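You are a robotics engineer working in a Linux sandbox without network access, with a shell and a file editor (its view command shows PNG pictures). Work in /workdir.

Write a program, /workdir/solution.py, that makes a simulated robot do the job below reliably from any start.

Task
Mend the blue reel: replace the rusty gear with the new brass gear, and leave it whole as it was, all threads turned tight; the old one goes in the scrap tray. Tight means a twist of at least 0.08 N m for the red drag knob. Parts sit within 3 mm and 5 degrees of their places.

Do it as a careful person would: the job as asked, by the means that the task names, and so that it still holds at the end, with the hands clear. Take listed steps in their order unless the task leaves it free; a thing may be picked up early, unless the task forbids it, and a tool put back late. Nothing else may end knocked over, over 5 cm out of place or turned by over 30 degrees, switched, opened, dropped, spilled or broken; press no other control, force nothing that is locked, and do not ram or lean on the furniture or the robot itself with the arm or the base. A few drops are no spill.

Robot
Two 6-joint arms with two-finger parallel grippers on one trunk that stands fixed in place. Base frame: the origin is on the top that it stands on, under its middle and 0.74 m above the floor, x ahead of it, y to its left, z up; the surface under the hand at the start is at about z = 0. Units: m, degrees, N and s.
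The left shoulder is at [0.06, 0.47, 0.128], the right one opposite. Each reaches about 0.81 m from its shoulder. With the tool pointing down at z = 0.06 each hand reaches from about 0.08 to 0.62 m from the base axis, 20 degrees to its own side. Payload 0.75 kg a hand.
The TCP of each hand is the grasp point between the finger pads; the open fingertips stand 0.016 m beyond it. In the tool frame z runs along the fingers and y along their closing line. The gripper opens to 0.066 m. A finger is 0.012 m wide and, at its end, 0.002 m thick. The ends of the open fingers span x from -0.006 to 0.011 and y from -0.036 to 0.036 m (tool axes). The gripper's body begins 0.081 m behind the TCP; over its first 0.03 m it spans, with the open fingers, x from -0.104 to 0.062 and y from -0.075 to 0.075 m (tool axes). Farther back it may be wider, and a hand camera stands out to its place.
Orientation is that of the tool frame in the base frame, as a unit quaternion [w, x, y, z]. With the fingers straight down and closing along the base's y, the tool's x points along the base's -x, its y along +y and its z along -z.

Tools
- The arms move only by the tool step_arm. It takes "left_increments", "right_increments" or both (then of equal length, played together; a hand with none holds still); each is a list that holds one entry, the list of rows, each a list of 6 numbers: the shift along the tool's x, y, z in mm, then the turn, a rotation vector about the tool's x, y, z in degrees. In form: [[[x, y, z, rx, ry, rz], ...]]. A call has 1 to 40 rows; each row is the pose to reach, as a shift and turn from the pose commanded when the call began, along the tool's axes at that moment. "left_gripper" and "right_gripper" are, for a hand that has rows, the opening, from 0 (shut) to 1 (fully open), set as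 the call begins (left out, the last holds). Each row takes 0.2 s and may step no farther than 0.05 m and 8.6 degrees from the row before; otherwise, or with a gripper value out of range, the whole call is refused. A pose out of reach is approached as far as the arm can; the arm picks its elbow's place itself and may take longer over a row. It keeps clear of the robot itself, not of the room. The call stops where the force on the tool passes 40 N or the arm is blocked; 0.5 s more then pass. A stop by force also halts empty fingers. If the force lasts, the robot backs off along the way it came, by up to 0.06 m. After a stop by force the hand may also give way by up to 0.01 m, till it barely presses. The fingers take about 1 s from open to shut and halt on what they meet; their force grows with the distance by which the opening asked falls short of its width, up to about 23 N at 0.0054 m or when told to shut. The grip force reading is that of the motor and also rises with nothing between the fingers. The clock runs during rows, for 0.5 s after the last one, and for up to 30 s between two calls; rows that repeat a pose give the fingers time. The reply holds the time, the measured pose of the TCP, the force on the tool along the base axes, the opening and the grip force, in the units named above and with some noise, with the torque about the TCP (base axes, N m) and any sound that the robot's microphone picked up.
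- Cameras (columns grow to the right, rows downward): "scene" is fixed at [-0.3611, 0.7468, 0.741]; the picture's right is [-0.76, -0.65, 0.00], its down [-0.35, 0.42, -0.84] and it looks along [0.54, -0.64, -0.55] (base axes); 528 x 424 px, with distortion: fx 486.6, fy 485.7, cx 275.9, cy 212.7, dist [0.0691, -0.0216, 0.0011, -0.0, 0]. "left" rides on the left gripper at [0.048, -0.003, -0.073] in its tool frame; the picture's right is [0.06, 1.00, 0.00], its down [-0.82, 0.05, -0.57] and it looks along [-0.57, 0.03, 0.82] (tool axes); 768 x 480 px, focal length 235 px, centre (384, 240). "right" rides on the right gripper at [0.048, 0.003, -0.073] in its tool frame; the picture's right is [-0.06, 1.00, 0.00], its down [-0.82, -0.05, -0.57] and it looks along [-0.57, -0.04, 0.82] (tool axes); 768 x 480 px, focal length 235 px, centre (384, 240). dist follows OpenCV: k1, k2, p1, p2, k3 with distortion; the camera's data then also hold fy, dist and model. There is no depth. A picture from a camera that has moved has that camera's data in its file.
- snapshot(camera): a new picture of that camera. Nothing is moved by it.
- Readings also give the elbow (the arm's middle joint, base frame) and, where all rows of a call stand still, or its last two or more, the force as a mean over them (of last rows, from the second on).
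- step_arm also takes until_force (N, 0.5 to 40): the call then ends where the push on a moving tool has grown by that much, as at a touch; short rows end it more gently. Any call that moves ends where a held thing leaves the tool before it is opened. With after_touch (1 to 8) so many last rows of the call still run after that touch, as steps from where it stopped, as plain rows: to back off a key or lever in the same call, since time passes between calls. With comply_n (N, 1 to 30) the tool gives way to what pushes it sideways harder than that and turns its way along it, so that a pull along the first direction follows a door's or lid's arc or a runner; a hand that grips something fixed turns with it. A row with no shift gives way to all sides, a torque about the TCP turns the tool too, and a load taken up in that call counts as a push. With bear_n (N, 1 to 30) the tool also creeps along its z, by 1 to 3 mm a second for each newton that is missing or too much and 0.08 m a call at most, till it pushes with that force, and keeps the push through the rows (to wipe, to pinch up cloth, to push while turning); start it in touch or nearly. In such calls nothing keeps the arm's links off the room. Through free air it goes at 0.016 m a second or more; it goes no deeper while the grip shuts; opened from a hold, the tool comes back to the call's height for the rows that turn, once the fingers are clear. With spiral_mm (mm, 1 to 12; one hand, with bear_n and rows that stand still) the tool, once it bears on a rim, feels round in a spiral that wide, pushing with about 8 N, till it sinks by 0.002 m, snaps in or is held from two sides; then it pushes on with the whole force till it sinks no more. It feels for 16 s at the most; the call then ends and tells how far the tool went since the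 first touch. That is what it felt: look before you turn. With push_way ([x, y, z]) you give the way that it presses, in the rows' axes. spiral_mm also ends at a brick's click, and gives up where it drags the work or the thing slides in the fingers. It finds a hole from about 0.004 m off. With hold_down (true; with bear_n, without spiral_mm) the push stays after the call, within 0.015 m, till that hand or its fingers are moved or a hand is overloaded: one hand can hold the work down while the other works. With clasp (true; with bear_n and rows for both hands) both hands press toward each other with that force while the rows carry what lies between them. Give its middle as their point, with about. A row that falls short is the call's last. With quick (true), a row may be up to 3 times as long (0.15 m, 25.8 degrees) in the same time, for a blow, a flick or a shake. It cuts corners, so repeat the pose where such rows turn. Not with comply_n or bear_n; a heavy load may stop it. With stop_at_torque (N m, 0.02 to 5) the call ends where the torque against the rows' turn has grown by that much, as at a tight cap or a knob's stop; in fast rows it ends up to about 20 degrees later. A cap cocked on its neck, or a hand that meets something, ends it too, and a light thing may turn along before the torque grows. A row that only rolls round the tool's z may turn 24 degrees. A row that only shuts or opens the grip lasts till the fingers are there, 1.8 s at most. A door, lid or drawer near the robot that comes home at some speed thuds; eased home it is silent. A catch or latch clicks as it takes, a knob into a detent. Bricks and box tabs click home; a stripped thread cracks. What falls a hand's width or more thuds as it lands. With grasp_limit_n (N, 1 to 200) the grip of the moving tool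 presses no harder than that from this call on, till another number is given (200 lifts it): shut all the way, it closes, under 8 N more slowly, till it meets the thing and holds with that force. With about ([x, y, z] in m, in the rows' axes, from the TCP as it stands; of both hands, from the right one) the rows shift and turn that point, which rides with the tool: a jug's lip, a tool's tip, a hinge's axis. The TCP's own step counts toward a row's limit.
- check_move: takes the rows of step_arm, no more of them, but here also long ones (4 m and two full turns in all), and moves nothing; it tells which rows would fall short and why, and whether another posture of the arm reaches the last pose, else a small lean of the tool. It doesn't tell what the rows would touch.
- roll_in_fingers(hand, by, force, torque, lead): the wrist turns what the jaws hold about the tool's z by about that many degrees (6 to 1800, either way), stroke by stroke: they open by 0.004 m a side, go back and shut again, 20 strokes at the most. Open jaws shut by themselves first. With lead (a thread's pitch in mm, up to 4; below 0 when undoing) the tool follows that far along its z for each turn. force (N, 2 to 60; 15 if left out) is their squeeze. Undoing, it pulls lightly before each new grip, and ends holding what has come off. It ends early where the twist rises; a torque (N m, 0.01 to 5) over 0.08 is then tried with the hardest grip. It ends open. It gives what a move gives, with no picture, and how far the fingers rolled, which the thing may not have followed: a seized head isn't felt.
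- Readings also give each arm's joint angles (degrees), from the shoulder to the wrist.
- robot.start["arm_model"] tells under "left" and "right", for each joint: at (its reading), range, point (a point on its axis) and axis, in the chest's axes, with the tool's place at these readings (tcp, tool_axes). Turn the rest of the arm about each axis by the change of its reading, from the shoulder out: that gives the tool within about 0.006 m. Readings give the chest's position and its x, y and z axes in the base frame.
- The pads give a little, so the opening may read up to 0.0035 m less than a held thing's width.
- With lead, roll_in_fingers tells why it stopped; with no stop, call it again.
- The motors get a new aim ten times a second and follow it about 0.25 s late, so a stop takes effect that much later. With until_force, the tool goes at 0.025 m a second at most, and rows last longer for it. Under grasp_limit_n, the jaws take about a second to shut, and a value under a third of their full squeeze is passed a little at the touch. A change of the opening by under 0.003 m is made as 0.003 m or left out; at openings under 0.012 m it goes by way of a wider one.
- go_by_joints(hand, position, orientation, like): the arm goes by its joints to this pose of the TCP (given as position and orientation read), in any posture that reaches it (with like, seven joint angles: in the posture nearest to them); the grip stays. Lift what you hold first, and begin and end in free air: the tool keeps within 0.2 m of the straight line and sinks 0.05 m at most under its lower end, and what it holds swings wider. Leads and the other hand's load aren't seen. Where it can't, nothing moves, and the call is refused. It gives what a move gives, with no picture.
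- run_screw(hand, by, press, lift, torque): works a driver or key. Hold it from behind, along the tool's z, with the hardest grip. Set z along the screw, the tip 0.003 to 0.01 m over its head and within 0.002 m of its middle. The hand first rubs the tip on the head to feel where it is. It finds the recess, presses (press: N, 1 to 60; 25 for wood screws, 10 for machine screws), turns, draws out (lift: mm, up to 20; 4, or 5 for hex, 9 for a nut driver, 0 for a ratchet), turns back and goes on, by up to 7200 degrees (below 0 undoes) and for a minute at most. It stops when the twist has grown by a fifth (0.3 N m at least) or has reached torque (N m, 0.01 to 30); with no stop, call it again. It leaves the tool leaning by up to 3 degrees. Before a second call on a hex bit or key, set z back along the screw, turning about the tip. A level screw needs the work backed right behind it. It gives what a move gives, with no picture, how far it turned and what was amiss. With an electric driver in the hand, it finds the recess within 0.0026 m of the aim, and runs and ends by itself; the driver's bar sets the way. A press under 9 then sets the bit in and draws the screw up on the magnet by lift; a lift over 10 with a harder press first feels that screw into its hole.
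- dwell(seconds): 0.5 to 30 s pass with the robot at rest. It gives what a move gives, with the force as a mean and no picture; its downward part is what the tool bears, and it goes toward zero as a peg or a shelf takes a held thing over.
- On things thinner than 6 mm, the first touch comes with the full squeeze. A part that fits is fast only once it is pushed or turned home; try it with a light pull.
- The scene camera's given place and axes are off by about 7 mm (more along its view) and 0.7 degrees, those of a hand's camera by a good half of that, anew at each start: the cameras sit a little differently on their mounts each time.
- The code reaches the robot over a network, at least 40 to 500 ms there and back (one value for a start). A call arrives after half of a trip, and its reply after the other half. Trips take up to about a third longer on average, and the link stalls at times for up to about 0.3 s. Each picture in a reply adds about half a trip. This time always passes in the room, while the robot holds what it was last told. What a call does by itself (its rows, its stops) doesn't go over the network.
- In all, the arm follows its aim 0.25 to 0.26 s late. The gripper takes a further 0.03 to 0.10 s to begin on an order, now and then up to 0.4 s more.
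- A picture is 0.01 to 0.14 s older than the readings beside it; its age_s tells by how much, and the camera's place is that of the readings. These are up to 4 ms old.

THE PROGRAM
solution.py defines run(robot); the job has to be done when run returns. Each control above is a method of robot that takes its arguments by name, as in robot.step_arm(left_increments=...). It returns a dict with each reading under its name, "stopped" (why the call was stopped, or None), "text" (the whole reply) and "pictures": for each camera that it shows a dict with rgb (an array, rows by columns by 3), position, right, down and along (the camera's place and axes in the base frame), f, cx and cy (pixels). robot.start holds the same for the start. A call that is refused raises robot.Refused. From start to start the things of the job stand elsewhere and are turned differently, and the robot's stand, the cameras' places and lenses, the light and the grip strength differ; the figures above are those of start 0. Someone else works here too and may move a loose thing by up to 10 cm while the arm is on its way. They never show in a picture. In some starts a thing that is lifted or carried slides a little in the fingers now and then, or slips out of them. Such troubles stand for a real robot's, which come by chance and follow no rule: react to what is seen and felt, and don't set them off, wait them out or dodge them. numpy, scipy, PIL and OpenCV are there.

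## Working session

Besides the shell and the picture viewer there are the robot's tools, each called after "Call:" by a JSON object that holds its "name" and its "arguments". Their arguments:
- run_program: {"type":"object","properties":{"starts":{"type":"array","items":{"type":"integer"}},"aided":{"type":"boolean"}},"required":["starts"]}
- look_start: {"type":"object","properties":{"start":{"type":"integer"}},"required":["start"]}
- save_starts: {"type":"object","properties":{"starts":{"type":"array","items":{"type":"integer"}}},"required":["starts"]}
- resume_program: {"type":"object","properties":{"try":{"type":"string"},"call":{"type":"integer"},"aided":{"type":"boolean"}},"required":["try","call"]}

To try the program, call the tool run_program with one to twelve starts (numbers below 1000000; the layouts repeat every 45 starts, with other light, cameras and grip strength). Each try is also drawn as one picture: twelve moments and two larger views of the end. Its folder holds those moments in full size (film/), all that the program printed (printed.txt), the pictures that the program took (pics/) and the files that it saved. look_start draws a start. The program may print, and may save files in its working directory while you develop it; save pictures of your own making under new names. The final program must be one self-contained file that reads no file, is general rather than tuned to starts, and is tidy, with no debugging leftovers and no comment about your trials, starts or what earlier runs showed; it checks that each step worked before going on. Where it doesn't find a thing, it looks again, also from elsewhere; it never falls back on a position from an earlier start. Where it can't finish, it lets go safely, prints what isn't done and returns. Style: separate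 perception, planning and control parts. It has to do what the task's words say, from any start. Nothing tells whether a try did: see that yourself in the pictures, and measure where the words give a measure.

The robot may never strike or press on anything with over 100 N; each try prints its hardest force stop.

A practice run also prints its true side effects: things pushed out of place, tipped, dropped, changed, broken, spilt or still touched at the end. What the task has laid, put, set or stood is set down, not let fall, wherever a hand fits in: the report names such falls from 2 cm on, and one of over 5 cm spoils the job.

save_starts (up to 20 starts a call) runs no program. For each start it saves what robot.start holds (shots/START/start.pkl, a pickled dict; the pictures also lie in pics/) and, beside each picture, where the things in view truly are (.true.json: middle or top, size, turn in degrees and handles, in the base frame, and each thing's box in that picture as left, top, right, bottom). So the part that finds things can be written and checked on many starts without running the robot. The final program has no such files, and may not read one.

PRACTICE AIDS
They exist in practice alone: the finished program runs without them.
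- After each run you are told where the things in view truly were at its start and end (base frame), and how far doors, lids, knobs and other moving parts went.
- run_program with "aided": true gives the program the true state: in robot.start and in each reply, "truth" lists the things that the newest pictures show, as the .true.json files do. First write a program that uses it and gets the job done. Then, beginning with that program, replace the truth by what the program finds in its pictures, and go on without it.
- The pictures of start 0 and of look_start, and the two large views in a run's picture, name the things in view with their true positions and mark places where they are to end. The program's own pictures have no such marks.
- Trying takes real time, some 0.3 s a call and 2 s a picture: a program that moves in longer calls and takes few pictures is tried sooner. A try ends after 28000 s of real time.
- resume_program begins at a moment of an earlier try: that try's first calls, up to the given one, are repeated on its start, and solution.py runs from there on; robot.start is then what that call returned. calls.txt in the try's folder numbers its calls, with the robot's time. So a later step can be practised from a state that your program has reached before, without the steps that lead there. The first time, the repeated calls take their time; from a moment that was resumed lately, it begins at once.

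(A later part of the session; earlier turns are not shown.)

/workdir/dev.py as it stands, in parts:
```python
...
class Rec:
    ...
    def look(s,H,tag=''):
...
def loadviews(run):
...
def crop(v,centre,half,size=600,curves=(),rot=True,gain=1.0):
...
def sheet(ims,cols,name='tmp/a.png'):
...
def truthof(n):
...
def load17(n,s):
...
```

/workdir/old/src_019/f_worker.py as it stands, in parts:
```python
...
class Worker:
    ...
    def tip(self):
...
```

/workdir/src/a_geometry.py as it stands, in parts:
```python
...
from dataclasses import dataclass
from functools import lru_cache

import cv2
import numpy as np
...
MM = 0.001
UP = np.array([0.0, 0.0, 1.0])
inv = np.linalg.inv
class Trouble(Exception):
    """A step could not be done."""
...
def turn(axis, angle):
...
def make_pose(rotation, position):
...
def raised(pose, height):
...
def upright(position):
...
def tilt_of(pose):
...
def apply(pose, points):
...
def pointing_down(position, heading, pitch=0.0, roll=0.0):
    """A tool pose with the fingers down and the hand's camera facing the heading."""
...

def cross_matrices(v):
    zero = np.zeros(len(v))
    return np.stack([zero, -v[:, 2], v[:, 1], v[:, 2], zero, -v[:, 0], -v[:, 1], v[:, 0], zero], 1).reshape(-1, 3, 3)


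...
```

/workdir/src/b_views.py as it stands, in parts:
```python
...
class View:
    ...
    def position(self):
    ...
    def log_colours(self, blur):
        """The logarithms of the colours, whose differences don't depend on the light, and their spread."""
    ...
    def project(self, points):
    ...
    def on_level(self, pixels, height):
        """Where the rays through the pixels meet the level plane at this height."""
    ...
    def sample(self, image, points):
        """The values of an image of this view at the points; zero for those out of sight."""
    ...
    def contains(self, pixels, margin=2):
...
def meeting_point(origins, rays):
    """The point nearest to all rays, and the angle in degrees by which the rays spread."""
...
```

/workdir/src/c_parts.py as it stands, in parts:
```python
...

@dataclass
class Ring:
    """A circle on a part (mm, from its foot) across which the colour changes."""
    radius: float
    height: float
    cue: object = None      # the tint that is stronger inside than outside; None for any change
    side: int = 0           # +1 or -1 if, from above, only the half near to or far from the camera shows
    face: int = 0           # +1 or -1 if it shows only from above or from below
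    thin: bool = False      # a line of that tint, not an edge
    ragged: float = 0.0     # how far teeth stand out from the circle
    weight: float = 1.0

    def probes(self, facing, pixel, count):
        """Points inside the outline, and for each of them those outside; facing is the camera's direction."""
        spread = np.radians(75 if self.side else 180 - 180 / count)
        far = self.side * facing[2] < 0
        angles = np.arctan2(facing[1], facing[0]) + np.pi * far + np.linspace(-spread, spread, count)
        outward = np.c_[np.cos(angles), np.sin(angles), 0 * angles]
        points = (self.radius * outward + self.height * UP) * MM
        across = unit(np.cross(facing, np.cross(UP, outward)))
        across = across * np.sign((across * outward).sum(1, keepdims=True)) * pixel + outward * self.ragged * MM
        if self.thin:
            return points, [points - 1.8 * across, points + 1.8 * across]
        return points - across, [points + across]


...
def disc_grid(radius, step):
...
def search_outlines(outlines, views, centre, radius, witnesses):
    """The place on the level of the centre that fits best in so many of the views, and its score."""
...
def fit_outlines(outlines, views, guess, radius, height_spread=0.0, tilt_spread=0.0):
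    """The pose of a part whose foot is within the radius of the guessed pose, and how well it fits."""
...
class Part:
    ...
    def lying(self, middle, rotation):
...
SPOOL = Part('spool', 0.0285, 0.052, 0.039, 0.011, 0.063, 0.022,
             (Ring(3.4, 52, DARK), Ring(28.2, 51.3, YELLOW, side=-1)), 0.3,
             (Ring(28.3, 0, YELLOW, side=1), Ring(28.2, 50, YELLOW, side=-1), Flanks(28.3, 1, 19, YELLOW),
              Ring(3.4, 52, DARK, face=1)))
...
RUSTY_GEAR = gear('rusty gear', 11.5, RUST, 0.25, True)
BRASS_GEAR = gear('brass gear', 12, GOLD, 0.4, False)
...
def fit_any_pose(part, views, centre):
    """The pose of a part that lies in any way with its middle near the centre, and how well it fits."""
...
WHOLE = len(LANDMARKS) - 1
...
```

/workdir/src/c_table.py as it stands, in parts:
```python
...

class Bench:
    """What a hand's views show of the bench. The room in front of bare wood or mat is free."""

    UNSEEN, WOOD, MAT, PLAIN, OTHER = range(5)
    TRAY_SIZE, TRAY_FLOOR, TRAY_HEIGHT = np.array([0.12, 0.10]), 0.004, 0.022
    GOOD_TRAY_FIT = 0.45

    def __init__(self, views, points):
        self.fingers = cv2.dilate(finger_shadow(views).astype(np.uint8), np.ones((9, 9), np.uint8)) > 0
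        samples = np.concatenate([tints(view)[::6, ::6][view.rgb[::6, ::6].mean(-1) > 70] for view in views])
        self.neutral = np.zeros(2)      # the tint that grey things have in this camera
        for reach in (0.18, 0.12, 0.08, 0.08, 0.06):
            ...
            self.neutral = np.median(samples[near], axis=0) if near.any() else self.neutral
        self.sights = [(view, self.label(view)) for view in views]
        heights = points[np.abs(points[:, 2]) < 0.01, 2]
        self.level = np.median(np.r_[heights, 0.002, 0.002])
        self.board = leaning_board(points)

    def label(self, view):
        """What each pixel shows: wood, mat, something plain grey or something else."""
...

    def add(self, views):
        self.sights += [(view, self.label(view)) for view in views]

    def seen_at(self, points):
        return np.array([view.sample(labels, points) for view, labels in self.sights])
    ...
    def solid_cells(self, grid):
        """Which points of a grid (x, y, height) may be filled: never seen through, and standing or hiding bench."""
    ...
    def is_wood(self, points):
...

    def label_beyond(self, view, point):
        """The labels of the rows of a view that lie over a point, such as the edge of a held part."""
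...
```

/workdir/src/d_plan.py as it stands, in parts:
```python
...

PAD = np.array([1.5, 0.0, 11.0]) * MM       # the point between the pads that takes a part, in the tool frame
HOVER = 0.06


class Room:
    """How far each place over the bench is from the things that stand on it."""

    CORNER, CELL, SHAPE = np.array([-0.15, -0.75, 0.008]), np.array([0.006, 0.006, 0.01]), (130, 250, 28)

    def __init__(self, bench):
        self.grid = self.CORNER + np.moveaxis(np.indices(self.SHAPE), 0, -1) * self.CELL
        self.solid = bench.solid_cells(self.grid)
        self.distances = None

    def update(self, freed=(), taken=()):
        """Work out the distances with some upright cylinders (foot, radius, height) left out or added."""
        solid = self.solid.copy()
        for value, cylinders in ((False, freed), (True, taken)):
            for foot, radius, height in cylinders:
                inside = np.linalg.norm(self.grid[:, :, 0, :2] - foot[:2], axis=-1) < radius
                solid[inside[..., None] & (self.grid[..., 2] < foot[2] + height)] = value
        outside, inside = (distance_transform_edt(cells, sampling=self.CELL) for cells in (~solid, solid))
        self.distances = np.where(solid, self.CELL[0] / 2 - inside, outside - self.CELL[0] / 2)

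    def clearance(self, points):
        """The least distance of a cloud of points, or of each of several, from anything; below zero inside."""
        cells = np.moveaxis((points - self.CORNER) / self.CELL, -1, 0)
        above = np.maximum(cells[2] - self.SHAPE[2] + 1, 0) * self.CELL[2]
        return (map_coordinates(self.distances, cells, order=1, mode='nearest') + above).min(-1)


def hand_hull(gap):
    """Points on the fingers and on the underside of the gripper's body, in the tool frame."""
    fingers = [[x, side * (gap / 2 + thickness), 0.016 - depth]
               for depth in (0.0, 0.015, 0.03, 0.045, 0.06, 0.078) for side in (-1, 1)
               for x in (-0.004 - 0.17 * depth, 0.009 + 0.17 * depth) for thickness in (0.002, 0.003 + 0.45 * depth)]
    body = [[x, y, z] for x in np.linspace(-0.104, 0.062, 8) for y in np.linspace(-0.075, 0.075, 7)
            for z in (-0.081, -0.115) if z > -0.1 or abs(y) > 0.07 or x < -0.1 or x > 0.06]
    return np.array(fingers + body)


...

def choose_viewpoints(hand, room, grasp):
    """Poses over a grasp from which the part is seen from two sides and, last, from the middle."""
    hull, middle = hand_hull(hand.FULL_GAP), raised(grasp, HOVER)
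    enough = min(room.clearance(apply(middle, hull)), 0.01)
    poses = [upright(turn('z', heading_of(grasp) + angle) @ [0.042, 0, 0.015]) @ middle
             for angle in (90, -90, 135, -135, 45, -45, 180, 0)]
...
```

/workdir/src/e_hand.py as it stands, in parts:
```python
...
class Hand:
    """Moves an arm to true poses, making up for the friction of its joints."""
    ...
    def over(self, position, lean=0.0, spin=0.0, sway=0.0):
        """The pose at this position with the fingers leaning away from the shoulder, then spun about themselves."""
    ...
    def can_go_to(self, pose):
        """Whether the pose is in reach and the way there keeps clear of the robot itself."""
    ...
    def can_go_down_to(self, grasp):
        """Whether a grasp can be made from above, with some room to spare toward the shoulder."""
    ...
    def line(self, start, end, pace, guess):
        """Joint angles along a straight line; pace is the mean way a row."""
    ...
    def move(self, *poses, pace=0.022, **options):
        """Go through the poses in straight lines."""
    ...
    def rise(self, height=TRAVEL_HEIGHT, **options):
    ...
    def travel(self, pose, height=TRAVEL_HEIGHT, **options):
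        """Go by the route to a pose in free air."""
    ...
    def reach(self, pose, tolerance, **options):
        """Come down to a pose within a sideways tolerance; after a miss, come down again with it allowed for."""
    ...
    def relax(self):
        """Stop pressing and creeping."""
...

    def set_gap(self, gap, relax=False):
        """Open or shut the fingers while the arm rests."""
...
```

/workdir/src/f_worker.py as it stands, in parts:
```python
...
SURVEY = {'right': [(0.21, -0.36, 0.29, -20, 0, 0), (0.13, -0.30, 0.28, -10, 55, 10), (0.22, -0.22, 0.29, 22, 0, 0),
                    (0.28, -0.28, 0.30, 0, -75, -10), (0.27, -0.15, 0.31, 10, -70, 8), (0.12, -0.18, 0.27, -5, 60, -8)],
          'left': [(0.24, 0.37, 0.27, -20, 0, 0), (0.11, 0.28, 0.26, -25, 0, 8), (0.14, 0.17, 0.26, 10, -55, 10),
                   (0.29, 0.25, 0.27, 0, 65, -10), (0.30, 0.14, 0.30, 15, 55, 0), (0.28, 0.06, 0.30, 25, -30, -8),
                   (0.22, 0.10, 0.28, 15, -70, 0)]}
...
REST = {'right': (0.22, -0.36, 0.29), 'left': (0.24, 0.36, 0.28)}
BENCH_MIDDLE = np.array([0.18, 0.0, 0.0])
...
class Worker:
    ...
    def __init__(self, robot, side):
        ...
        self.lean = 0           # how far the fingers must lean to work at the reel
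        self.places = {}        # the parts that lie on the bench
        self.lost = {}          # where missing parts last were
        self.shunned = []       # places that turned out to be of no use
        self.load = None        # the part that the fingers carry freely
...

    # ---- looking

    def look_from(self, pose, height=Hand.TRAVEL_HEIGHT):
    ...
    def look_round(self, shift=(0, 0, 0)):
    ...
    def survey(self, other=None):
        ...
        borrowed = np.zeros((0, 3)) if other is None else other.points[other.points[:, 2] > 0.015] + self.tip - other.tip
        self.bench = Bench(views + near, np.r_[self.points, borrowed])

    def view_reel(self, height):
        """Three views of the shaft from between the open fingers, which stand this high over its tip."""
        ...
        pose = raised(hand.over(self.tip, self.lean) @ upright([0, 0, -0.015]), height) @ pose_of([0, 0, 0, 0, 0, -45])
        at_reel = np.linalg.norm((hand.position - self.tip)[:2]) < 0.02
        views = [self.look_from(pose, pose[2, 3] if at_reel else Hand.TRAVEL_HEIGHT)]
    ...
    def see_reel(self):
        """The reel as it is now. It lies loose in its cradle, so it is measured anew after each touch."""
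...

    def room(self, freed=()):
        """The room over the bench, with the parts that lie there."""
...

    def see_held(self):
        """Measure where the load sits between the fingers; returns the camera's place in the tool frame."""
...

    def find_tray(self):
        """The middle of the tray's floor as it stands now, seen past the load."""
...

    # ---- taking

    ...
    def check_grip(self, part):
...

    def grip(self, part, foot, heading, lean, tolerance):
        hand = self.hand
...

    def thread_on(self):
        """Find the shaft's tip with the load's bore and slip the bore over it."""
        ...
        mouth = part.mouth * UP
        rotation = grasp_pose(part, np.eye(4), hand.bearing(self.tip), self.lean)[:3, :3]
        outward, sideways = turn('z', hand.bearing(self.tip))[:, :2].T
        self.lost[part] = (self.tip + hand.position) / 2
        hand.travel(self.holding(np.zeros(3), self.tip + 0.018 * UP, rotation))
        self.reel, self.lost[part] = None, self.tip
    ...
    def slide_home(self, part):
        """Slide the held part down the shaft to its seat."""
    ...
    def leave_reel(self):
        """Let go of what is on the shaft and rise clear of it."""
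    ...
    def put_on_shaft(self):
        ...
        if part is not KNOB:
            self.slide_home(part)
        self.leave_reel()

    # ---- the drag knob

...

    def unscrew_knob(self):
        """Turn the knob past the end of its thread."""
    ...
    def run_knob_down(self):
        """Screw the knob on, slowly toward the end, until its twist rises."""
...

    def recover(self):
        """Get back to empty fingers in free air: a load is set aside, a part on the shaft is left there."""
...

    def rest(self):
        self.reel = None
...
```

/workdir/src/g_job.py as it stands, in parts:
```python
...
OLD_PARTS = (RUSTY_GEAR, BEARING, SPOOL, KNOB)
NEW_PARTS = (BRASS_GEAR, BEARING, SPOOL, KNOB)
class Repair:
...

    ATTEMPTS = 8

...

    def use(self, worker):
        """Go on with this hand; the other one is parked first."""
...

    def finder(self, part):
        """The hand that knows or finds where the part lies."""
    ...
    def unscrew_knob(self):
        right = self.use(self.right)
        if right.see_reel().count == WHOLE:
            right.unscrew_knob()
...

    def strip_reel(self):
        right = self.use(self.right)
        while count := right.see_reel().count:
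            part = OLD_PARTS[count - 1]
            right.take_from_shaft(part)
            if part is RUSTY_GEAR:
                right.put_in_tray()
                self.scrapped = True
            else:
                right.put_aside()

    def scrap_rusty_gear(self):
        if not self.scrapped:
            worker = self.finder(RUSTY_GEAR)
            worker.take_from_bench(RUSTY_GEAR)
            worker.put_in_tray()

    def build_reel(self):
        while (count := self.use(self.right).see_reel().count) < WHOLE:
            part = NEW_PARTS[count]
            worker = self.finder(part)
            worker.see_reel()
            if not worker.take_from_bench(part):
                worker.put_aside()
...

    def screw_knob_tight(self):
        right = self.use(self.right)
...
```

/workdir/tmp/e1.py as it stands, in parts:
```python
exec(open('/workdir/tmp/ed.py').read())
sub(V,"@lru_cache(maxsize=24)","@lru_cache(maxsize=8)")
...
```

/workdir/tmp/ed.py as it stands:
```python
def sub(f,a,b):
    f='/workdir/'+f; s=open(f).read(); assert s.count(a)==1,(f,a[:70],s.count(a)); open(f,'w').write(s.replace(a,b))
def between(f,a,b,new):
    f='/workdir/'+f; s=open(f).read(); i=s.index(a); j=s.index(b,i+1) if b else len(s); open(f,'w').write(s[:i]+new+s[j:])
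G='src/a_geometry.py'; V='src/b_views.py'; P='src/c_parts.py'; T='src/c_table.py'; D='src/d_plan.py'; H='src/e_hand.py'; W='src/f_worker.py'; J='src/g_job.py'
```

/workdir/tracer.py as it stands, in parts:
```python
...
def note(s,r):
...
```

```bash
cd /workdir && cat > tmp/e2.py <<'E'
exec(open('/workdir/tmp/ed.py').read())
# ---------------- bench
sub(T,'''class Bench:
''','''@dataclass
class Tray:
    """The scrap tray as last seen."""
    middle: np.ndarray      # of its floor
    angle: float

    SIZE, FLOOR, HEIGHT, GOOD_FIT = np.array([0.12, 0.10]), 0.004, 0.022, 0.55

    def local(self, points):
        return (points[..., :2] - self.middle[:2]) @ turn('z', self.angle)[:2, :2]

    def beyond(self, points):
        """How far the points lie outside its rim, seen from above."""
        return (np.abs(self.local(points)) - self.SIZE / 2).max(-1)


class Bench:
''')
sub(T,"""    TRAY_SIZE, TRAY_FLOOR, TRAY_HEIGHT = np.array([0.12, 0.10]), 0.004, 0.022
    GOOD_TRAY_FIT = 0.45
""","")
sub(T,"""        self.sights = [(view, self.label(view)) for view in views]
        heights""","""        self.views, self.sights = views, [(view, self.label(view)) for view in views]
        heights""")
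between(T,"    def add(self, views)","    def seen_at","")
between(T,"    def label_beyond",None,'''    def find_tray(self, views, around, reach):
        """A grey oblong with bare bench along three of its sides, within reach of a point; and how well it fits."""
        cell = 3 * MM
        steps = np.arange(-reach - 0.1, reach + 0.1, cell)
        grid = np.stack(np.meshgrid(around[0] + steps, around[1] + steps, self.level + Tray.HEIGHT / 2), -1)[:, :, 0]
        seen = np.array([view.sample(self.label(view), grid) for view in views])
        plain, known = (seen == self.PLAIN).sum(0), np.isin(seen, (self.WOOD, self.MAT, self.PLAIN)).sum(0)
        greyness = ((2 * plain - known) / np.maximum(known, 1)).astype(np.float32)
        offsets = np.stack(np.meshgrid(*[np.arange(-33, 34) * cell] * 2), -1)
        angles, scores = range(0, 180, 6), []
        for angle in angles:
            tray = Tray(np.zeros(3), angle)
            beyond, local = tray.beyond(offsets), tray.local(offsets) / Tray.SIZE * 2
            sides = [(beyond > 0.003) & (beyond < 0.018) & (way * local[..., axis] > 1) & (np.abs(local[..., 1 - axis]) < 1)
                     for axis in (0, 1) for way in (-1, 1)]
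            inside, *sides = (cv2.filter2D(greyness, -1, zone / zone.sum()) for zone in [beyond < 0] + sides)
            scores.append((inside - (np.mean(sides, 0) + np.sort(sides, 0)[2]) / 2) / 2)
        scores = np.array(scores) * (np.linalg.norm(grid[..., :2] - around[:2], axis=-1) < reach)
        index, *best = np.unravel_index(scores.argmax(), scores.shape)
        return Tray(np.r_[grid[tuple(best)][:2], self.level + Tray.FLOOR], angles[index]), scores.max()

    def changes(self, old, new, known):
        """Numbered patches of a view that differ from an old one; -1 on the fingers and on known things."""
        pixels = np.moveaxis(np.indices(new.rgb.shape[:2])[::-1], 0, -1)
        source = old.project(new.on_level(pixels, self.level)).astype(np.float32)
        before, now = cv2.remap(old.log_colours(0.8), source, None, cv2.INTER_LINEAR), new.log_colours(0.8)
        now, near = now - np.median(now - before, axis=(0, 1)), np.ones((5, 5), np.uint8)
        changed = np.maximum(now - cv2.dilate(before, near), cv2.erode(before, near) - now).max(-1) > 0.15
        hidden = (self.fingers | ~old.contains(source)).astype(np.uint8)
        for middle, radius, extent in known:
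            rim = middle + circle(radius + 0.008)
            outline = new.project(np.r_[rim - extent * UP, rim + (extent + 0.005) * UP])
            cv2.fillConvexPoly(hidden, cv2.convexHull(outline.clip(-5000, 5000).astype(np.int32)), 1)
        changed = cv2.morphologyEx((changed & (hidden == 0)).astype(np.uint8), cv2.MORPH_CLOSE, near)
        changed = cv2.morphologyEx(changed, cv2.MORPH_OPEN, near[:3, :3])
        patches = cv2.connectedComponents(cv2.dilate(changed, near[:3, :3]))[1]
        return np.where(hidden, -1, patches)

    def new_things(self, views, known):
        """The middles of things that have come since the survey, surest first, from views that repeat it."""
        grid = np.mgrid[-0.06:0.5:0.005, -0.7:0.62:0.005, 0.008:0.15:0.012].reshape(3, -1).T
        changes = [self.changes(old, new, known) for old, new in zip(self.views, views)]
        hits = np.array([view.sample(patches + 1, grid) - 1 for view, patches in zip(views, changes)])
        middles = []
        while len(middles) < 5:
            votes = (hits > 0).sum(0) - 0.4 * (hits == 0).sum(0) - 5 * grid[:, 2]
            if votes.max() < 1.2:
                break
            witnesses = [(index, patch) for index, patch in enumerate(hits[:, votes.argmax()]) if patch > 0]
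            rays = [views[index].rays(np.argwhere(changes[index] == patch).mean(0)[::-1]) for index, patch in witnesses]
            middles.append(meeting_point(np.array([views[index].position for index, _ in witnesses]), np.array(rays))[0])
            for index, patch in witnesses:
                hits[index, hits[index] == patch] = -1
        return middles


''')
sub(G,'''def cross_matrices(v):''','''def pitch_of(pose, heading):
    """How far the top of a thing is tipped toward a heading."""
    ahead, _, up = pose[:3, 2] @ turn('z', heading)
    return np.degrees(np.arctan2(ahead, up))


def circle(radius, count=12):
    angles = np.linspace(0, 2 * np.pi, count, endpoint=False)
    return radius * np.c_[np.cos(angles), np.sin(angles), 0 * angles]


def span(a, b):
    """The distance between points, seen from above."""
    return np.linalg.norm(a[..., :2] - b[..., :2], axis=-1)


def cross_matrices(v):''')
sub(T,"(np.linalg.norm(grid[..., :2] - around[:2], axis=-1) < reach)","(span(grid, around) < reach)")
# ---------------- planning
between(D,"PAD = np.array","def choose_viewpoints",'''PAD = np.array([1.5, 0.0, 11.0]) * MM       # the point between the pads that takes a part, in the tool frame
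FINGER_END = np.array([[-2.5, 0.0, 16.0], [8.5, 0.0, 16.0]]) * MM
HOVER = 0.06
LEAN_RANGE = (-36, 48)      # how far the fingers can lean before the gripper's body nears the bench
FALLEN = 20                 # the tilt from which a part no longer counts as standing


class Room:
    """How far each place over the bench is from the things that stand on it."""

    CORNER, CELL, SHAPE = np.array([-0.15, -0.75, 0.008]), np.array([0.006, 0.006, 0.01]), (130, 250, 28)

    def __init__(self, bench):
        grid = self.CORNER + np.moveaxis(np.indices(self.SHAPE), 0, -1) * self.CELL
        self.floor, self.heights = grid[:, :, 0].copy(), grid[0, 0, :, 2].copy()
        self.surveyed = bench.solid_cells(grid)
        self.distances = None

    def update(self, tray, freed, taken):
        """Work out the distances with the tray and some upright cylinders (middle, radius, extent) left out or added."""
        solid = self.surveyed.copy()
        for middle, radius, extent in freed:
            solid[(span(self.floor, middle) < radius)[..., None] & (np.abs(self.heights - middle[2]) < extent)] = False
        if tray:
            beyond = tray.beyond(self.floor)[..., None]
            solid[(beyond < 0.018) & (self.heights < 0.09)] = False
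            solid[(np.abs(beyond) < 0.004) & (self.heights < Tray.HEIGHT)] = True
        for middle, radius, extent in taken:
            solid[(span(self.floor, middle) < radius + 0.002)[..., None] & (self.heights < middle[2] + extent)] = True
        outside, inside = (distance_transform_edt(cells, sampling=self.CELL) for cells in (~solid, solid))
        self.distances = np.where(solid, self.CELL[0] / 2 - inside, outside - self.CELL[0] / 2)

    def clearance(self, points):
        """The least distance of a cloud of points, or of each of several, from anything; below zero inside."""
        cells = np.moveaxis((points - self.CORNER) / self.CELL, -1, 0)
        above = np.maximum(cells[2] - self.SHAPE[2] + 1, 0) * self.CELL[2]
        return (map_coordinates(self.distances, cells, order=1, mode='nearest') + above).min(-1)


def hand_hull(gap):
    """Points on the fingers, the gripper's body and the wrist, in the tool frame."""
    fingers = [[x, side * (gap / 2 + thickness), 0.016 - depth]
               for depth in (0.0, 0.015, 0.03, 0.045, 0.06, 0.078) for side in (-1, 1)
               for x in (-0.004 - 0.17 * depth, 0.009 + 0.17 * depth) for thickness in (0.002, 0.003 + 0.45 * depth)]
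    body = [[x, y, z] for x in np.linspace(-0.104, 0.062, 8) for y in np.linspace(-0.075, 0.075, 7)
            for z in (-0.081, -0.115) if z > -0.1 or abs(y) > 0.07 or x < -0.1 or x > 0.06]
    return np.concatenate([fingers, body] + [circle(0.06) - back * UP for back in (0.145, 0.18, 0.215)])


def over_bench(pose, level):
    """The tool pose, raised if need be to keep the ends of the fingers over a level."""
    return raised(pose, max(level - apply(pose, FINGER_END)[:, 2].min(), 0))


def grasp_pose(part, pose, heading, lean):
    """The tool pose that holds a part which lies at this pose."""
    rotation = pointing_down(np.zeros(3), heading, -lean)[:3, :3]
    point = apply(pose, (part.hold if tilt_of(pose) < FALLEN else part.waist) * UP)
    return over_bench(make_pose(rotation, point - rotation @ PAD), part.middle(pose)[2] - part.extent(pose))


def choose_grasp(hand, room, part, pose, wanted):
    """The heading and lean of a grasp with room, or None. At best the part then stands at the wanted lean."""
    hull, bearing, options = hand_hull(part.opening), hand.bearing(pose[:3, 3]), []
    for spin in np.arange(-160, 161, 16 if tilt_of(pose) < FALLEN else 4):
        askew = abs(pose[:3, 2] @ turn('z', bearing + spin)[:, 1]) * (tilt_of(pose) > FALLEN)
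        for lean in {wanted, 0, -18, 24, -27, 36, *LEAN_RANGE} if askew < 0.2 else ():
            clearance = room.clearance(apply(grasp_pose(part, pose, bearing + spin, lean), hull))
            standing_lean = lean + pitch_of(pose, bearing + spin)
            left_over = abs(standing_lean - np.clip(standing_lean, *LEAN_RANGE))
            merit = (min(clearance, 0.025) + 4 * min(clearance, 0.006) - 6e-5 * abs(spin) - 1e-4 * abs(lean)
                     - 0.05 * askew - 0.001 * left_over - 0.022 * (abs(standing_lean - wanted) > 1))
            options += [(merit, bearing + spin, lean)] * bool(clearance > -0.005)
    for _, heading, lean in sorted(options, reverse=True):
        if hand.can_go_down_to(grasp_pose(part, pose, heading, lean)):
            return heading, lean
    return None


def choose_place(hand, room, bench, part, leans):
    """A foot for the part on bare wood near the hand, and a heading with room for these leans; or None."""
    feet = disc_grid(0.46, 0.012)
    feet = feet[np.linalg.norm(feet, axis=1) > 0.19 + 0.0018 * max(leans)] + np.r_[hand.chain.shoulder[:2], bench.level]
    feet = feet[(feet[:, 0] > 0.04) & (feet[:, 0] < 0.42)]
    feet = feet[bench.is_wood(feet[:, None] + circle(part.radius + 0.012)).all(1)]
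    own_room = room.clearance(feet[:, None] + circle(part.radius))
    feet, own_room = feet[own_room > 0.008], own_room[own_room > 0.008]
    bearings, options = np.array([hand.bearing(foot) for foot in feet]), []
    for heading in range(-180, 180, 15):
        hull = np.concatenate([apply(grasp_pose(part, np.eye(4), heading, lean), hand_hull(part.opening)) for lean in leans])
        clearance = np.minimum(room.clearance(feet[:, None] + hull), own_room)
        spin = np.abs((heading - bearings + 180) % 360 - 180)
        merit = (np.minimum(clearance, 0.022) + 0.3 * np.minimum(own_room, 0.045) - 4e-5 * spin
                 - 0.02 * span(feet, hand.position))
        options += [(merit[k], heading, feet[k]) for k in np.nonzero((clearance > 0.004) & (spin < 150))[0]]
    for _, heading, foot in sorted(options, key=lambda option: -option[0])[:1500]:
        if all(hand.can_go_down_to(grasp_pose(part, upright(foot), heading, lean)) for lean in leans):
            return foot, heading
    return None


def choose_orbit(hand, room, top):
    """Poses from which what lies under a point is seen from all sides, each as low as there is room."""
    hull, poses = hand_hull(hand.FULL_GAP), []
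    for spin in (-135, -45, 45, 135):
        options = (hand.over(top + height * UP, lean, spin) @ upright([0.028, 0, 0])
                   for height in np.arange(0.045, 0.19, 0.02) for lean in (0, 25, -20))
        poses += islice((pose for pose in options if room.clearance(apply(pose, hull)) > 0.012 and hand.can_go_to(pose)), 1)
    return poses


''')
sub(G,"from functools import lru_cache\n","from functools import lru_cache\nfrom itertools import islice\n")
sub(D,'''    hull, middle = hand_hull(hand.FULL_GAP), raised(grasp, HOVER)
    enough = min(room.clearance(apply(middle, hull)), 0.01)
''','''    hull = hand_hull(hand.FULL_GAP)
    middle = max((raised(grasp, HOVER + extra) for extra in (0, 0.02, 0.04, 0.07, 0.1)),
                 key=lambda pose: min(room.clearance(apply(pose, hull)), 0.002))
    enough = min(room.clearance(apply(middle, hull)), 0.01)
''')
# ---------------- hand
sub(H,'''    def set_gap(self''','''    def settle(self):
        """Let the fingers come to rest, as they do after a part has slipped out."""
        self.note(self.robot.dwell(seconds=1.0))

    def set_gap(self''')
# ---------------- worker
between(W,"@dataclass\nclass Place","    # ---- looking",'''@dataclass
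class Place:
    """Where a part lies."""
    pose: np.ndarray
    side: str               # the hand that knows it
    heading: float = None   # that of the hand, if it has stood the part there


class Worker:
    """One hand with what it has seen. Each hand measures for itself, as the arms' errors differ."""

    def __init__(self, robot, side, places, lost):
        self.hand = Hand(robot, side)
        self.places = places    # the parts that lie about, shared by both hands
        self.lost = lost        # where the parts that are in hand or missing last were, shared too
        self.bench = self.points = self.room = self.tray = None
        self.tip = None         # the shaft's tip
        self.reel = None        # the reel as last seen, till it is touched again
        self.lean = 0           # how far the fingers must lean to work at the reel
        self.vacated = []       # what the survey saw and this hand has taken away since
        self.load = None        # the part that the fingers carry freely
        self.held = None        # its pose in the tool frame
        self.held_lean = 0      # the lean of the fingers at which it stands

''')
sub(W,"""        self.bench = Bench(views + near, np.r_[self.points, borrowed])
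""","""        self.bench = Bench(views + near, np.r_[self.points, borrowed])
        self.room = Room(self.bench)
""")
sub(W,"at_reel = np.linalg.norm((hand.position - self.tip)[:2]) < 0.02","at_reel = span(hand.position, self.tip) < 0.02")
between(W,"    def room(self","    def see_held",'''    def see_tray(self):
        """Find the tray anew, as it stands loose; returns the views of it."""
        hand, bench = self.hand, self.bench
        tray = self.tray or bench.find_tray(bench.views, BENCH_MIDDLE, 0.4)[0]
        for _ in range(3):
            views = [self.look_from(hand.over(np.r_[tray.middle[:2], 0.2], 0, spin), 0.22) for spin in (-80, 80)]
            found, score = bench.find_tray(views, tray.middle, 0.13)
            if score > Tray.GOOD_FIT and span(found.middle, tray.middle) < 0.04:
                self.tray = found
                return views
            tray = found if score > Tray.GOOD_FIT else bench.find_tray(self.look_round(), BENCH_MIDDLE, 0.4)[0]
        raise Trouble('the scrap tray is not to be seen')

    def known_things(self):
        """Upright cylinders (middle, radius, extent) round the parts that lie about."""
        return [(part.middle(place.pose), part.radius + part.height / 4 * (tilt_of(place.pose) > FALLEN),
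                 part.extent(place.pose)) for part, place in self.places.items()]

    def free_room(self, *freed):
        """The room over the bench as it is now, with some cylinders left out."""
        self.room.update(self.tray, self.vacated + list(freed), self.known_things())
        return self.room

    def spot(self, part, views):
        """The foot of the part if the views show it standing on the bench, or None."""
        centre = np.r_[(BENCH_MIDDLE + REST[self.hand.side])[:2] / 2, self.bench.level]
        foot, score = search_outlines(part.outlines, views, centre, 0.35, 2)
        return foot if score > part.good_fit else None

    def inspect(self, part, middle):
        """The pose of the part if it lies in any way with its middle near a point, or None."""
        poses = choose_orbit(self.hand, self.free_room(), middle + part.radius * UP)
        if len(poses) < 3:
            return None
        pose, score = fit_any_pose(part, [self.look_from(pose) for pose in poses], middle)
        return pose if score > 0.8 * part.good_fit else None

    def likely_places(self, part):
        """Where a missing part may be: where it lay last, where something has come, where something looks like it."""
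        if part in self.lost and self.lost[part][2] < 0.06:
            yield self.lost[part]
        views = [self.look_from(view.tool) for view in self.bench.views[:len(SURVEY[self.hand.side])]]
        reel_top = (self.tip - 0.027 * UP, SPOOL.radius, 0.037)
        yield from self.bench.new_things(views, self.known_things() + [reel_top])
        foot = self.spot(part, views)
        if foot is not None:
            yield part.middle(upright(foot))

    def search(self, part):
        """Look for a part and note its place; returns whether it was found where this hand can take it."""
        for middle in self.likely_places(part):
            pose = self.inspect(part, middle)
            if pose is not None:
                self.places[part] = Place(pose, self.hand.side)
                return True
        return False

    def examine(self, part, place, grasp):
        """The pose of a standing part, measured from close above a grasp."""
        poses = choose_viewpoints(self.hand, self.room, grasp)
        views = [self.look_from(poses[0])]
        for pose in poses[1:]:
            self.hand.move(pose)
            views.append(self.hand.look())
        pose, score = fit_outlines(part.outlines, views, upright(place.pose[:3, 3]), 0.012, 0.003 * (place.heading is None))
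        if part is BRASS_GEAR:
            leaning, score = fit_outlines(part.outlines, views, pose, 0.003, 0.002, 8)
            pose = leaning if tilt_of(leaning) > 6 else pose
        if score < part.good_fit:
            raise Trouble(f'the {part.name} is not where it was')
        return pose

''')
between(W,"    def find_tray","    # ---- taking","")
between(W,"    def grip(self","    def thread_on",'''    def grip(self, part, pose, heading, lean, tolerance):
        """Come down round a part and shut the fingers, which square it to their closing line."""
        hand, pitch = self.hand, pitch_of(pose, heading)
        hand.reach(grasp_pose(part, pose, heading, lean), tolerance, gap=part.opening)
        hand.set_gap(0, relax=True)
        self.check_grip(part)
        self.held = inv(hand.pose) @ part.lying(part.middle(pose), turn('z', heading) @ turn('y', pitch))
        self.held_lean = lean + pitch

    def pick_up(self, part):
        """Pick a part up from its place; returns whether it is held so that it can go onto the shaft."""
        hand, place = self.hand, self.places.pop(part)
        pose = place.pose if tilt_of(place.pose) > FALLEN else upright(place.pose[:3, 3])
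        self.lost[part] = part.middle(pose)
        own_room = (part.middle(pose) + 0.01 * UP, part.radius + 0.01, part.extent(pose) + 0.02)
        room = self.free_room(own_room)
        grasp = choose_grasp(hand, room, part, pose, self.lean) if place.heading is None else (place.heading, self.lean)
        if grasp is None:
            raise Trouble(f'the {hand.side} hand cannot get at the {part.name}')
        if tilt_of(pose) > FALLEN:
            hand.travel(raised(grasp_pose(part, pose, *grasp), HOVER), gap=Hand.FULL_GAP)
        else:
            pose = self.examine(part, place, grasp_pose(part, pose, *grasp))
        hand.move(raised(grasp_pose(part, pose, *grasp), 0.03), gap=part.opening)
        self.grip(part, pose, *grasp, 2.2 * MM)
        self.load = part
        hand.move(raised(hand.pose, HOVER))
        self.check_grip(part)
        return grasp[1] == self.lean and tilt_of(pose) == 0

    def take_from_shaft(self, part):
        """Draw the uppermost part off the shaft."""
        hand, reel = self.hand, self.see_reel()
        foot = (reel.tip if part is SPOOL else reel.axis) + (reel.lift - part.seat) * UP
        self.reel, self.lost[part] = None, self.tip
        self.grip(part, upright(foot), hand.bearing(self.tip), self.lean, 1.6 * MM)
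        hand.move(raised(hand.pose, self.tip[2] + 0.018 - foot[2]), pace=0.009)
        self.check_grip(part)
        self.load = part

    # ---- putting

    def holding(self, point, target, rotation):
        """The tool pose with this rotation that brings a point of the held part to the target."""
        return make_pose(rotation, target - rotation @ apply(self.held, point))

    def let_go(self, spare):
        """Open the fingers by so much."""
        self.hand.relax()
        self.hand.set_gap(self.hand.gap + spare)
        self.load = None

    def set_down(self, foot, heading, lean):
        """Lower the load until it is borne, and let go; returns the point on which it rests."""
        hand, part = self.hand, self.load
        turned = pointing_down(np.zeros(3), heading, -lean)
        middle = foot + part.extent(turned @ self.held) * UP
        down = over_bench(self.holding(part.height / 2 * UP, middle, turned[:3, :3]), foot[2] - 0.002)
        hand.travel(raised(down, HOVER))
        hand.move(raised(down, 0.012))
        hand.move(down, pace=0.005)
        if hand.position[2] > down[2, 3] + 0.012:
            self.room.surveyed[span(self.room.floor, foot) < part.radius, :3] = True
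            raise Trouble(f'something lies where the {part.name} should go')
        self.lost[part] = part.middle(hand.pose @ self.held)
        self.let_go(0.012)
        hand.move(raised(hand.pose, 0.025), pace=0.01)
        return np.r_[self.lost[part][:2], foot[2]]

    def put_aside(self):
        """Set the load on the bench: standing if the hand can lean so far, else turned as far as it can."""
        part, room = self.load, self.free_room()
        for share in (1, 0.85, 0.65, 0.3):
            low, high = np.multiply(LEAN_RANGE, share)
            lean = np.clip(self.held_lean, low, high)
            left_over = self.held_lean - lean
            next_lean = self.lean if abs(left_over) < 45 else low + high - lean
            if spot := choose_place(self.hand, room, self.bench, part, {lean, next_lean}):
                foot = self.set_down(*spot, lean)
                if abs(left_over) < FALLEN:
                    self.places[part] = Place(upright(foot), self.hand.side, spot[1])
                return
        raise Trouble(f'there is no free place for the {part.name}')

    def put_in_tray(self):
        """Stand the load in the middle of the tray, and look whether it lies there."""
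        part, tray = self.load, self.tray
        grasp = choose_grasp(self.hand, self.free_room(), part, upright(tray.middle), self.held_lean)
        if grasp is None:
            raise Trouble('the scrap tray is out of reach')
        foot = self.set_down(tray.middle, *grasp)
        view = self.look_from(raised(grasp_pose(part, upright(foot), *grasp), HOVER), HOVER)
        pose, score = fit_outlines(part.outlines, [view], upright(foot), 0.02)
        self.see_tray()
        if score < part.good_fit or self.tray.beyond(pose[:3, 3]) > -part.radius:
            raise Trouble(f'the {part.name} is not to be seen in the tray')
        self.places[part] = Place(pose, self.hand.side)

''')
sub(W,"""        rotation = grasp_pose(part, np.eye(4), hand.bearing(self.tip), self.lean)[:3, :3]
""","""        rotation = hand.over(self.tip, self.lean)[:3, :3]
""")
sub(W,"""        self.lost[part] = (self.tip + hand.position) / 2
""","")
between(W,"    def recover(self)","    def rest(self)",'''    def clear_tip(self, part):
        """Take a part away that has been left cocked on the shaft's tip."""
        pose = self.inspect(part, self.tip + (part.height / 2 - part.mouth) * UP)
        if pose is not None and (tilt_of(pose) > 10 or span(apply(pose, part.mouth * UP), self.tip) > 0.004):
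            self.places[part] = Place(pose, self.hand.side)
            self.pick_up(part)
            self.put_aside()

    def recover(self):
        """Get back to empty fingers in free air: a load is set aside, a part on the shaft is left there."""
        hand, part = self.hand, self.load
        self.reel = None
        hand.settle()
        if part and hand.gap > 0.003:
            hand.rise()
            self.put_aside()
        else:
            if part:
                self.lost[part] = apply(hand.pose, PAD)
            self.let_go(0.014 if hand.gap > 0.003 else 0)
        hand.rise()
        for part, last in list(self.lost.items()):
            if self.tip is not None and span(last, self.tip) < 0.03:
                self.clear_tip(part)
                self.lost[part] = BENCH_MIDDLE + UP

''')
sub(W,"""            self.slide_home(part)
        self.leave_reel()
""","""            self.slide_home(part)
        self.leave_reel()
        del self.lost[part]
""")
# ---------------- job
between(J,"    ATTEMPTS = 8","    def use(",'''    ATTEMPTS = 10

    def __init__(self, robot):
        self.places, self.lost = {}, {}
        self.right, self.left = (Worker(robot, side, self.places, self.lost) for side in ('right', 'left'))
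        self.busy = self.left

''')
between(J,"    def finder(","    def unscrew_knob",'''    def locate(self, part):
        """The hand that knows or finds where the part lies."""
        for worker in sorted((self.right, self.left), key=lambda one: one is not self.busy):
            if part not in self.places:
                self.use(worker).search(part)
        if part not in self.places:
            raise Trouble(f'the {part.name} is not to be seen')
        return self.right if self.places[part].side == 'right' else self.left

    def fetch(self, part):
        """The hand that has picked the part up so that it can go onto the shaft; it is taken anew as need be."""
        for _ in range(6):
            worker = self.use(self.locate(part))
            worker.see_reel()
            if worker.pick_up(part):
                return worker
            worker.put_aside()
        raise Trouble(f'the {part.name} cannot be stood up')

    def survey(self):
        if self.right.bench is None:
            self.use(self.right).survey()
        self.use(self.left).survey(self.right)
        foot = self.left.spot(BRASS_GEAR, self.left.bench.views)
        if foot is not None:
            self.places[BRASS_GEAR] = Place(upright(foot), 'left')

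''')
between(J,"    def strip_reel","    def screw_knob_tight",'''    def strip_reel(self):
        while (count := self.use(self.right).see_reel().count) > 1:
            for part in OLD_PARTS[count:]:
                self.locate(part)
            self.use(self.right).take_from_shaft(OLD_PARTS[count - 1])
            self.right.put_aside()

    def scrap_rusty_gear(self):
        if self.use(self.right).see_reel().count == 0 and self.locate(RUSTY_GEAR) is self.left:
            self.fetch(RUSTY_GEAR).put_on_shaft()       # the left hand cannot reach the tray
        right = self.use(self.right)
        right.see_tray()
        if RUSTY_GEAR in self.places:
            self.fetch(RUSTY_GEAR)
        else:
            right.take_from_shaft(RUSTY_GEAR)
        right.put_in_tray()

    def build_reel(self):
        while (count := self.use(self.right).see_reel().count) < WHOLE:
            self.fetch(NEW_PARTS[count]).put_on_shaft()

''')
sub(J,"""        right = self.use(self.right)
        right.run_knob_down()""","""        self.build_reel()
        right = self.right
        right.run_knob_down()""")
E
python3 tmp/e2.py; python3 tmp/names.py
```

```text
undefined set()
unused {None, '__init__', '_', 'run'}
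attrs? set()
long [] 1781
```

```bash
cd /workdir && cat > tmp/e3.py <<'E'
exec(open('/workdir/tmp/ed.py').read())
sub(W,"def __init__(self, robot, side, places, lost):","def __init__(self, robot, side, places):")
sub(W,"""        self.lost = lost        # where the parts that are in hand or missing last were, shared too
""","""        self.hints = {}         # where the parts would lie, should they go missing
""")
sub(W,"""        self.vacated = []       # what the survey saw and this hand has taken away since
        self.load = None        # the part that the fingers carry freely
""","""        self.load = None        # the part in the fingers
""")
sub(W,"self.vacated + list(freed)","freed")
sub(W,"""        if part in self.lost and self.lost[part][2] < 0.06:
            yield self.lost[part]
""","""        if part in self.hints:
            yield self.hints.pop(part)
""")
sub(W,"""            if pose is not None:
                self.places[part] = Place(pose, self.hand.side)
                return True
""","""            if pose is not None and self.plan_grasp(part, pose):
                self.places[part] = Place(pose, self.hand.side)
                return True
""")
between(W,"    def grip(self","    def take_from_shaft",'''    def plan_grasp(self, part, pose, heading=None):
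        """The heading and lean at which to take a part, or None."""
        room = self.free_room((part.middle(pose) + 0.01 * UP, part.radius + 0.01, part.extent(pose) + 0.02))
        return choose_grasp(self.hand, room, part, pose, self.lean) if heading is None else (heading, self.lean)

    def grip(self, part, pose, heading, lean, tolerance):
        """Come down round a part and shut the fingers, which square it to their closing line."""
        hand, pitch = self.hand, pitch_of(pose, heading)
        hand.reach(grasp_pose(part, pose, heading, lean), tolerance, gap=part.opening)
        hand.set_gap(0, relax=True)
        self.check_grip(part)
        self.load, self.held_lean = part, lean + pitch
        self.held = inv(hand.pose) @ part.lying(part.middle(pose), turn('z', heading) @ turn('y', pitch))

    def pick_up(self, part):
        """Pick a part up from its place; returns whether it is held so that it can go onto the shaft."""
        hand, place = self.hand, self.places.pop(part)
        pose = place.pose if tilt_of(place.pose) > FALLEN else upright(place.pose[:3, 3])
        self.hints[part] = part.middle(pose)
        grasp = self.plan_grasp(part, pose, place.heading)
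        if grasp is None:
            raise Trouble(f'the {hand.side} hand cannot get at the {part.name}')
        if tilt_of(pose) > FALLEN:
            hand.travel(raised(grasp_pose(part, pose, *grasp), HOVER), gap=Hand.FULL_GAP)
        else:
            pose = self.examine(part, place, grasp_pose(part, pose, *grasp))
        hand.move(raised(grasp_pose(part, pose, *grasp), 0.03), gap=part.opening)
        self.grip(part, pose, *grasp, 2.2 * MM)
        hand.move(raised(hand.pose, HOVER))
        self.check_grip(part)
        return grasp[1] == self.lean and tilt_of(pose) == 0

''')
sub(W,"self.reel, self.lost[part] = None, self.tip\n        self.grip","self.reel = None\n        self.grip")
sub(W,"""        self.check_grip(part)
        self.load = part

    # ---- putting""","""        self.check_grip(part)

    # ---- putting""")
sub(W,"self.lost[part] = part.middle(hand.pose @ self.held)","self.hints[part] = part.middle(hand.pose @ self.held)")
sub(W,"np.r_[self.lost[part][:2], foot[2]]","np.r_[self.hints[part][:2], foot[2]]")
sub(W,"self.reel, self.lost[part] = None, self.tip\n","self.reel = None\n")
sub(W,"""                self.load = None
                return
""","""                return
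""")
sub(W,"""        del self.lost[part]
""","")
between(W,"    def recover(self)","    def rest(self)",'''    def recover(self):
        """Get back to empty fingers in free air: a load is set aside, a part on the shaft is left there."""
        hand, part = self.hand, self.load
        self.reel = None
        hand.settle()
        if part is None:
            self.let_go(0.014 if hand.gap > 0.003 else 0)
            return hand.rise()
        mouth = apply(hand.pose @ self.held, part.mouth * UP)
        at_reel = span(mouth, self.tip) < 0.03
        if hand.gap < 0.003:
            self.load = None
            hand.rise()
            if at_reel:
                return self.clear_tip(part)
            self.hints[part] = np.r_[mouth[:2], self.bench.level + part.height / 2]
        elif at_reel and mouth[2] < self.tip[2] - 0.004:
            self.leave_reel()
        else:
            hand.rise()
            self.put_aside()

''')
sub(J,"""        self.places, self.lost = {}, {}
        self.right, self.left = (Worker(robot, side, self.places, self.lost) for side in ('right', 'left'))
""","""        self.places = {}
        self.right, self.left = Worker(robot, 'right', self.places), Worker(robot, 'left', self.places)
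""")
sub(J,"""            self.use(self.right).survey()
""","""            self.use(self.right).survey()
        if self.right.tray is None:
            self.use(self.right).see_tray()
""")
between(J,"    def strip_reel","    def scrap_rusty_gear",'''    def strip_reel(self):
        while True:
            count = self.use(self.right).see_reel().count
            for part in OLD_PARTS[max(count, 1):]:
                self.locate(part)
            if count <= 1:
                return
            self.use(self.right).take_from_shaft(OLD_PARTS[count - 1])
            self.right.put_aside()

''')
E
python3 tmp/e3.py; python3 tmp/names.py
cat > tmp/tray.py <<'E'
exec(open('/workdir/dev.py').read())
for p in sorted(glob.glob('/workdir/runs/*/views.pkl')):
    run=p[:-10]; r=int(run[14:17]); n=int(run.split('start')[1])
    if r==17: M,V,pts,d=load17(n,'right'); V=V[:10]
    elif r>=21:
        V=[v for v in loadviews(run) if v.tag.startswith('right survey')]; pts=np.zeros((0,3))
    else: continue
    t0=time.time(); B=Bench(V,pts); tray,s=B.find_tray(V,BENCH_MIDDLE,0.4); th=truthof(n)['scrap tray']
    print(run[14:],f'{s:.2f}',((tray.middle[:2]-th['centre'][:2])*1e3).round(),(tray.angle-th['yaw']+90)%180-90,f'{time.time()-t0:.1f}s',end=' | ')
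    B2=B.find_tray(V,np.array([0.2,0.25,0]),0.3)[1]; print(f'{B2:.2f}')
E
python3 tmp/tray.py
```

```text
undefined set()
unused {None, '__init__', '_', 'run'}
attrs? set()
long [] 1788
017_start1 0.78 [-1.  2.] 1.0 2.0s | 0.65
017_start10 0.82 [-3.  0.] 3.0 2.1s | 0.44
017_start13 0.86 [ 7. -1.] -2.0 2.0s | 0.64
017_start15 0.84 [8. 0.] 0.0 2.0s | 0.63
017_start18 0.88 [0. 2.] 3.0 2.1s | 0.62
017_start25 0.88 [5. 0.] -2.0 2.1s | 0.66
017_start3 0.84 [ 6. -2.] 0.0 2.1s | 0.69
017_start36 0.91 [-9.  4.] 4.0 2.1s | 0.64
017_start40 0.89 [5. 0.] 1.0 2.0s | 0.65
017_start43 0.88 [-4.  5.] 4.0 2.1s | 0.62
017_start44 0.90 [ 8. -1.] -1.0 2.1s | 0.70
017_start5 0.89 [2. 1.] -1.0 2.1s | 0.62
021_start45 0.85 [2. 4.] 0.0 2.1s | 0.64
021_start55 0.76 [-12.  12.] 87.0 2.1s | 0.45
021_start58 0.85 [ 7. -1.] -2.0 2.2s | 0.64
021_start89 0.89 [ 8. -1.] -1.0 2.1s | 0.71
022_start49 0.88 [-3.  4.] -1.0 2.1s | 0.61
022_start55 0.76 [-15.  12.] 87.0 2.0s | 0.45
022_start58 0.85 [ 7. -1.] -2.0 2.0s | 0.62
025_start46 0.74 [5. 8.] -89.0 2.0s | 0.59
025_start47 0.84 [5. 4.] 0.0 2.0s | 0.62
025_start48 0.79 [ 6. -2.] 0.0 2.0s | 0.66
025_start50 0.85 [-1. -2.] -1.0 1.9s | 0.64
025_start51 0.80 [-1.  2.] 4.0 2.0s | 0.64
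025_start53 0.79 [2. 1.] 3.0 2.1s | 0.64
025_start54 0.87 [1. 3.] -2.0 2.2s | 0.63
025_start59 0.85 [-13.   1.] 0.0 2.3s | 0.62
025_start89 0.87 [ 5. -1.] -1.0 2.2s | 0.73
```

```bash
cd /workdir && cat > tmp/tray2.py <<'E'
exec(open('/workdir/dev.py').read())
ims=[];ims2=[]
for run in ('021_start55','025_start46','025_start89','025_start59'):
    run='/workdir/runs/'+run; n=int(run.split('start')[1])
    V=[v for v in loadviews(run) if v.tag.startswith('right survey')]; B=Bench(V,np.zeros((0,3)))
    c=np.array([0.18,-0.05,0]); steps=np.arange(-0.45,0.45,0.003)
    grid=np.stack(np.meshgrid(c[0]+steps,c[1]+steps,0.013),-1)[:,:,0]
    seen=B.seen_at(grid); plain,known=(seen==B.PLAIN).sum(0),np.isin(seen,(1,2,3)).sum(0)
    g=(2*plain-known)/np.maximum(known,1); im=cv2.cvtColor((g*127+128).astype(np.uint8),cv2.COLOR_GRAY2RGB)
    th=truthof(n)['scrap tray']
    for tr,col in ((B.find_tray(V,BENCH_MIDDLE,0.4)[0],(255,0,0)),(B.find_tray(V,np.array([0.2,0.25,0]),0.3)[0],(0,0,255)),(Tray(np.array(th['centre']),th['yaw']),(0,200,0))):
        im[np.abs(tr.beyond(grid))<0.002]=col
    ims.append(im); ims2.append(crop(V[1],np.array(th['centre']),110,im.shape[0]))
sheet(ims+ims2,4)
E
python3 tmp/tray2.py
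```

```text
(no output)
```

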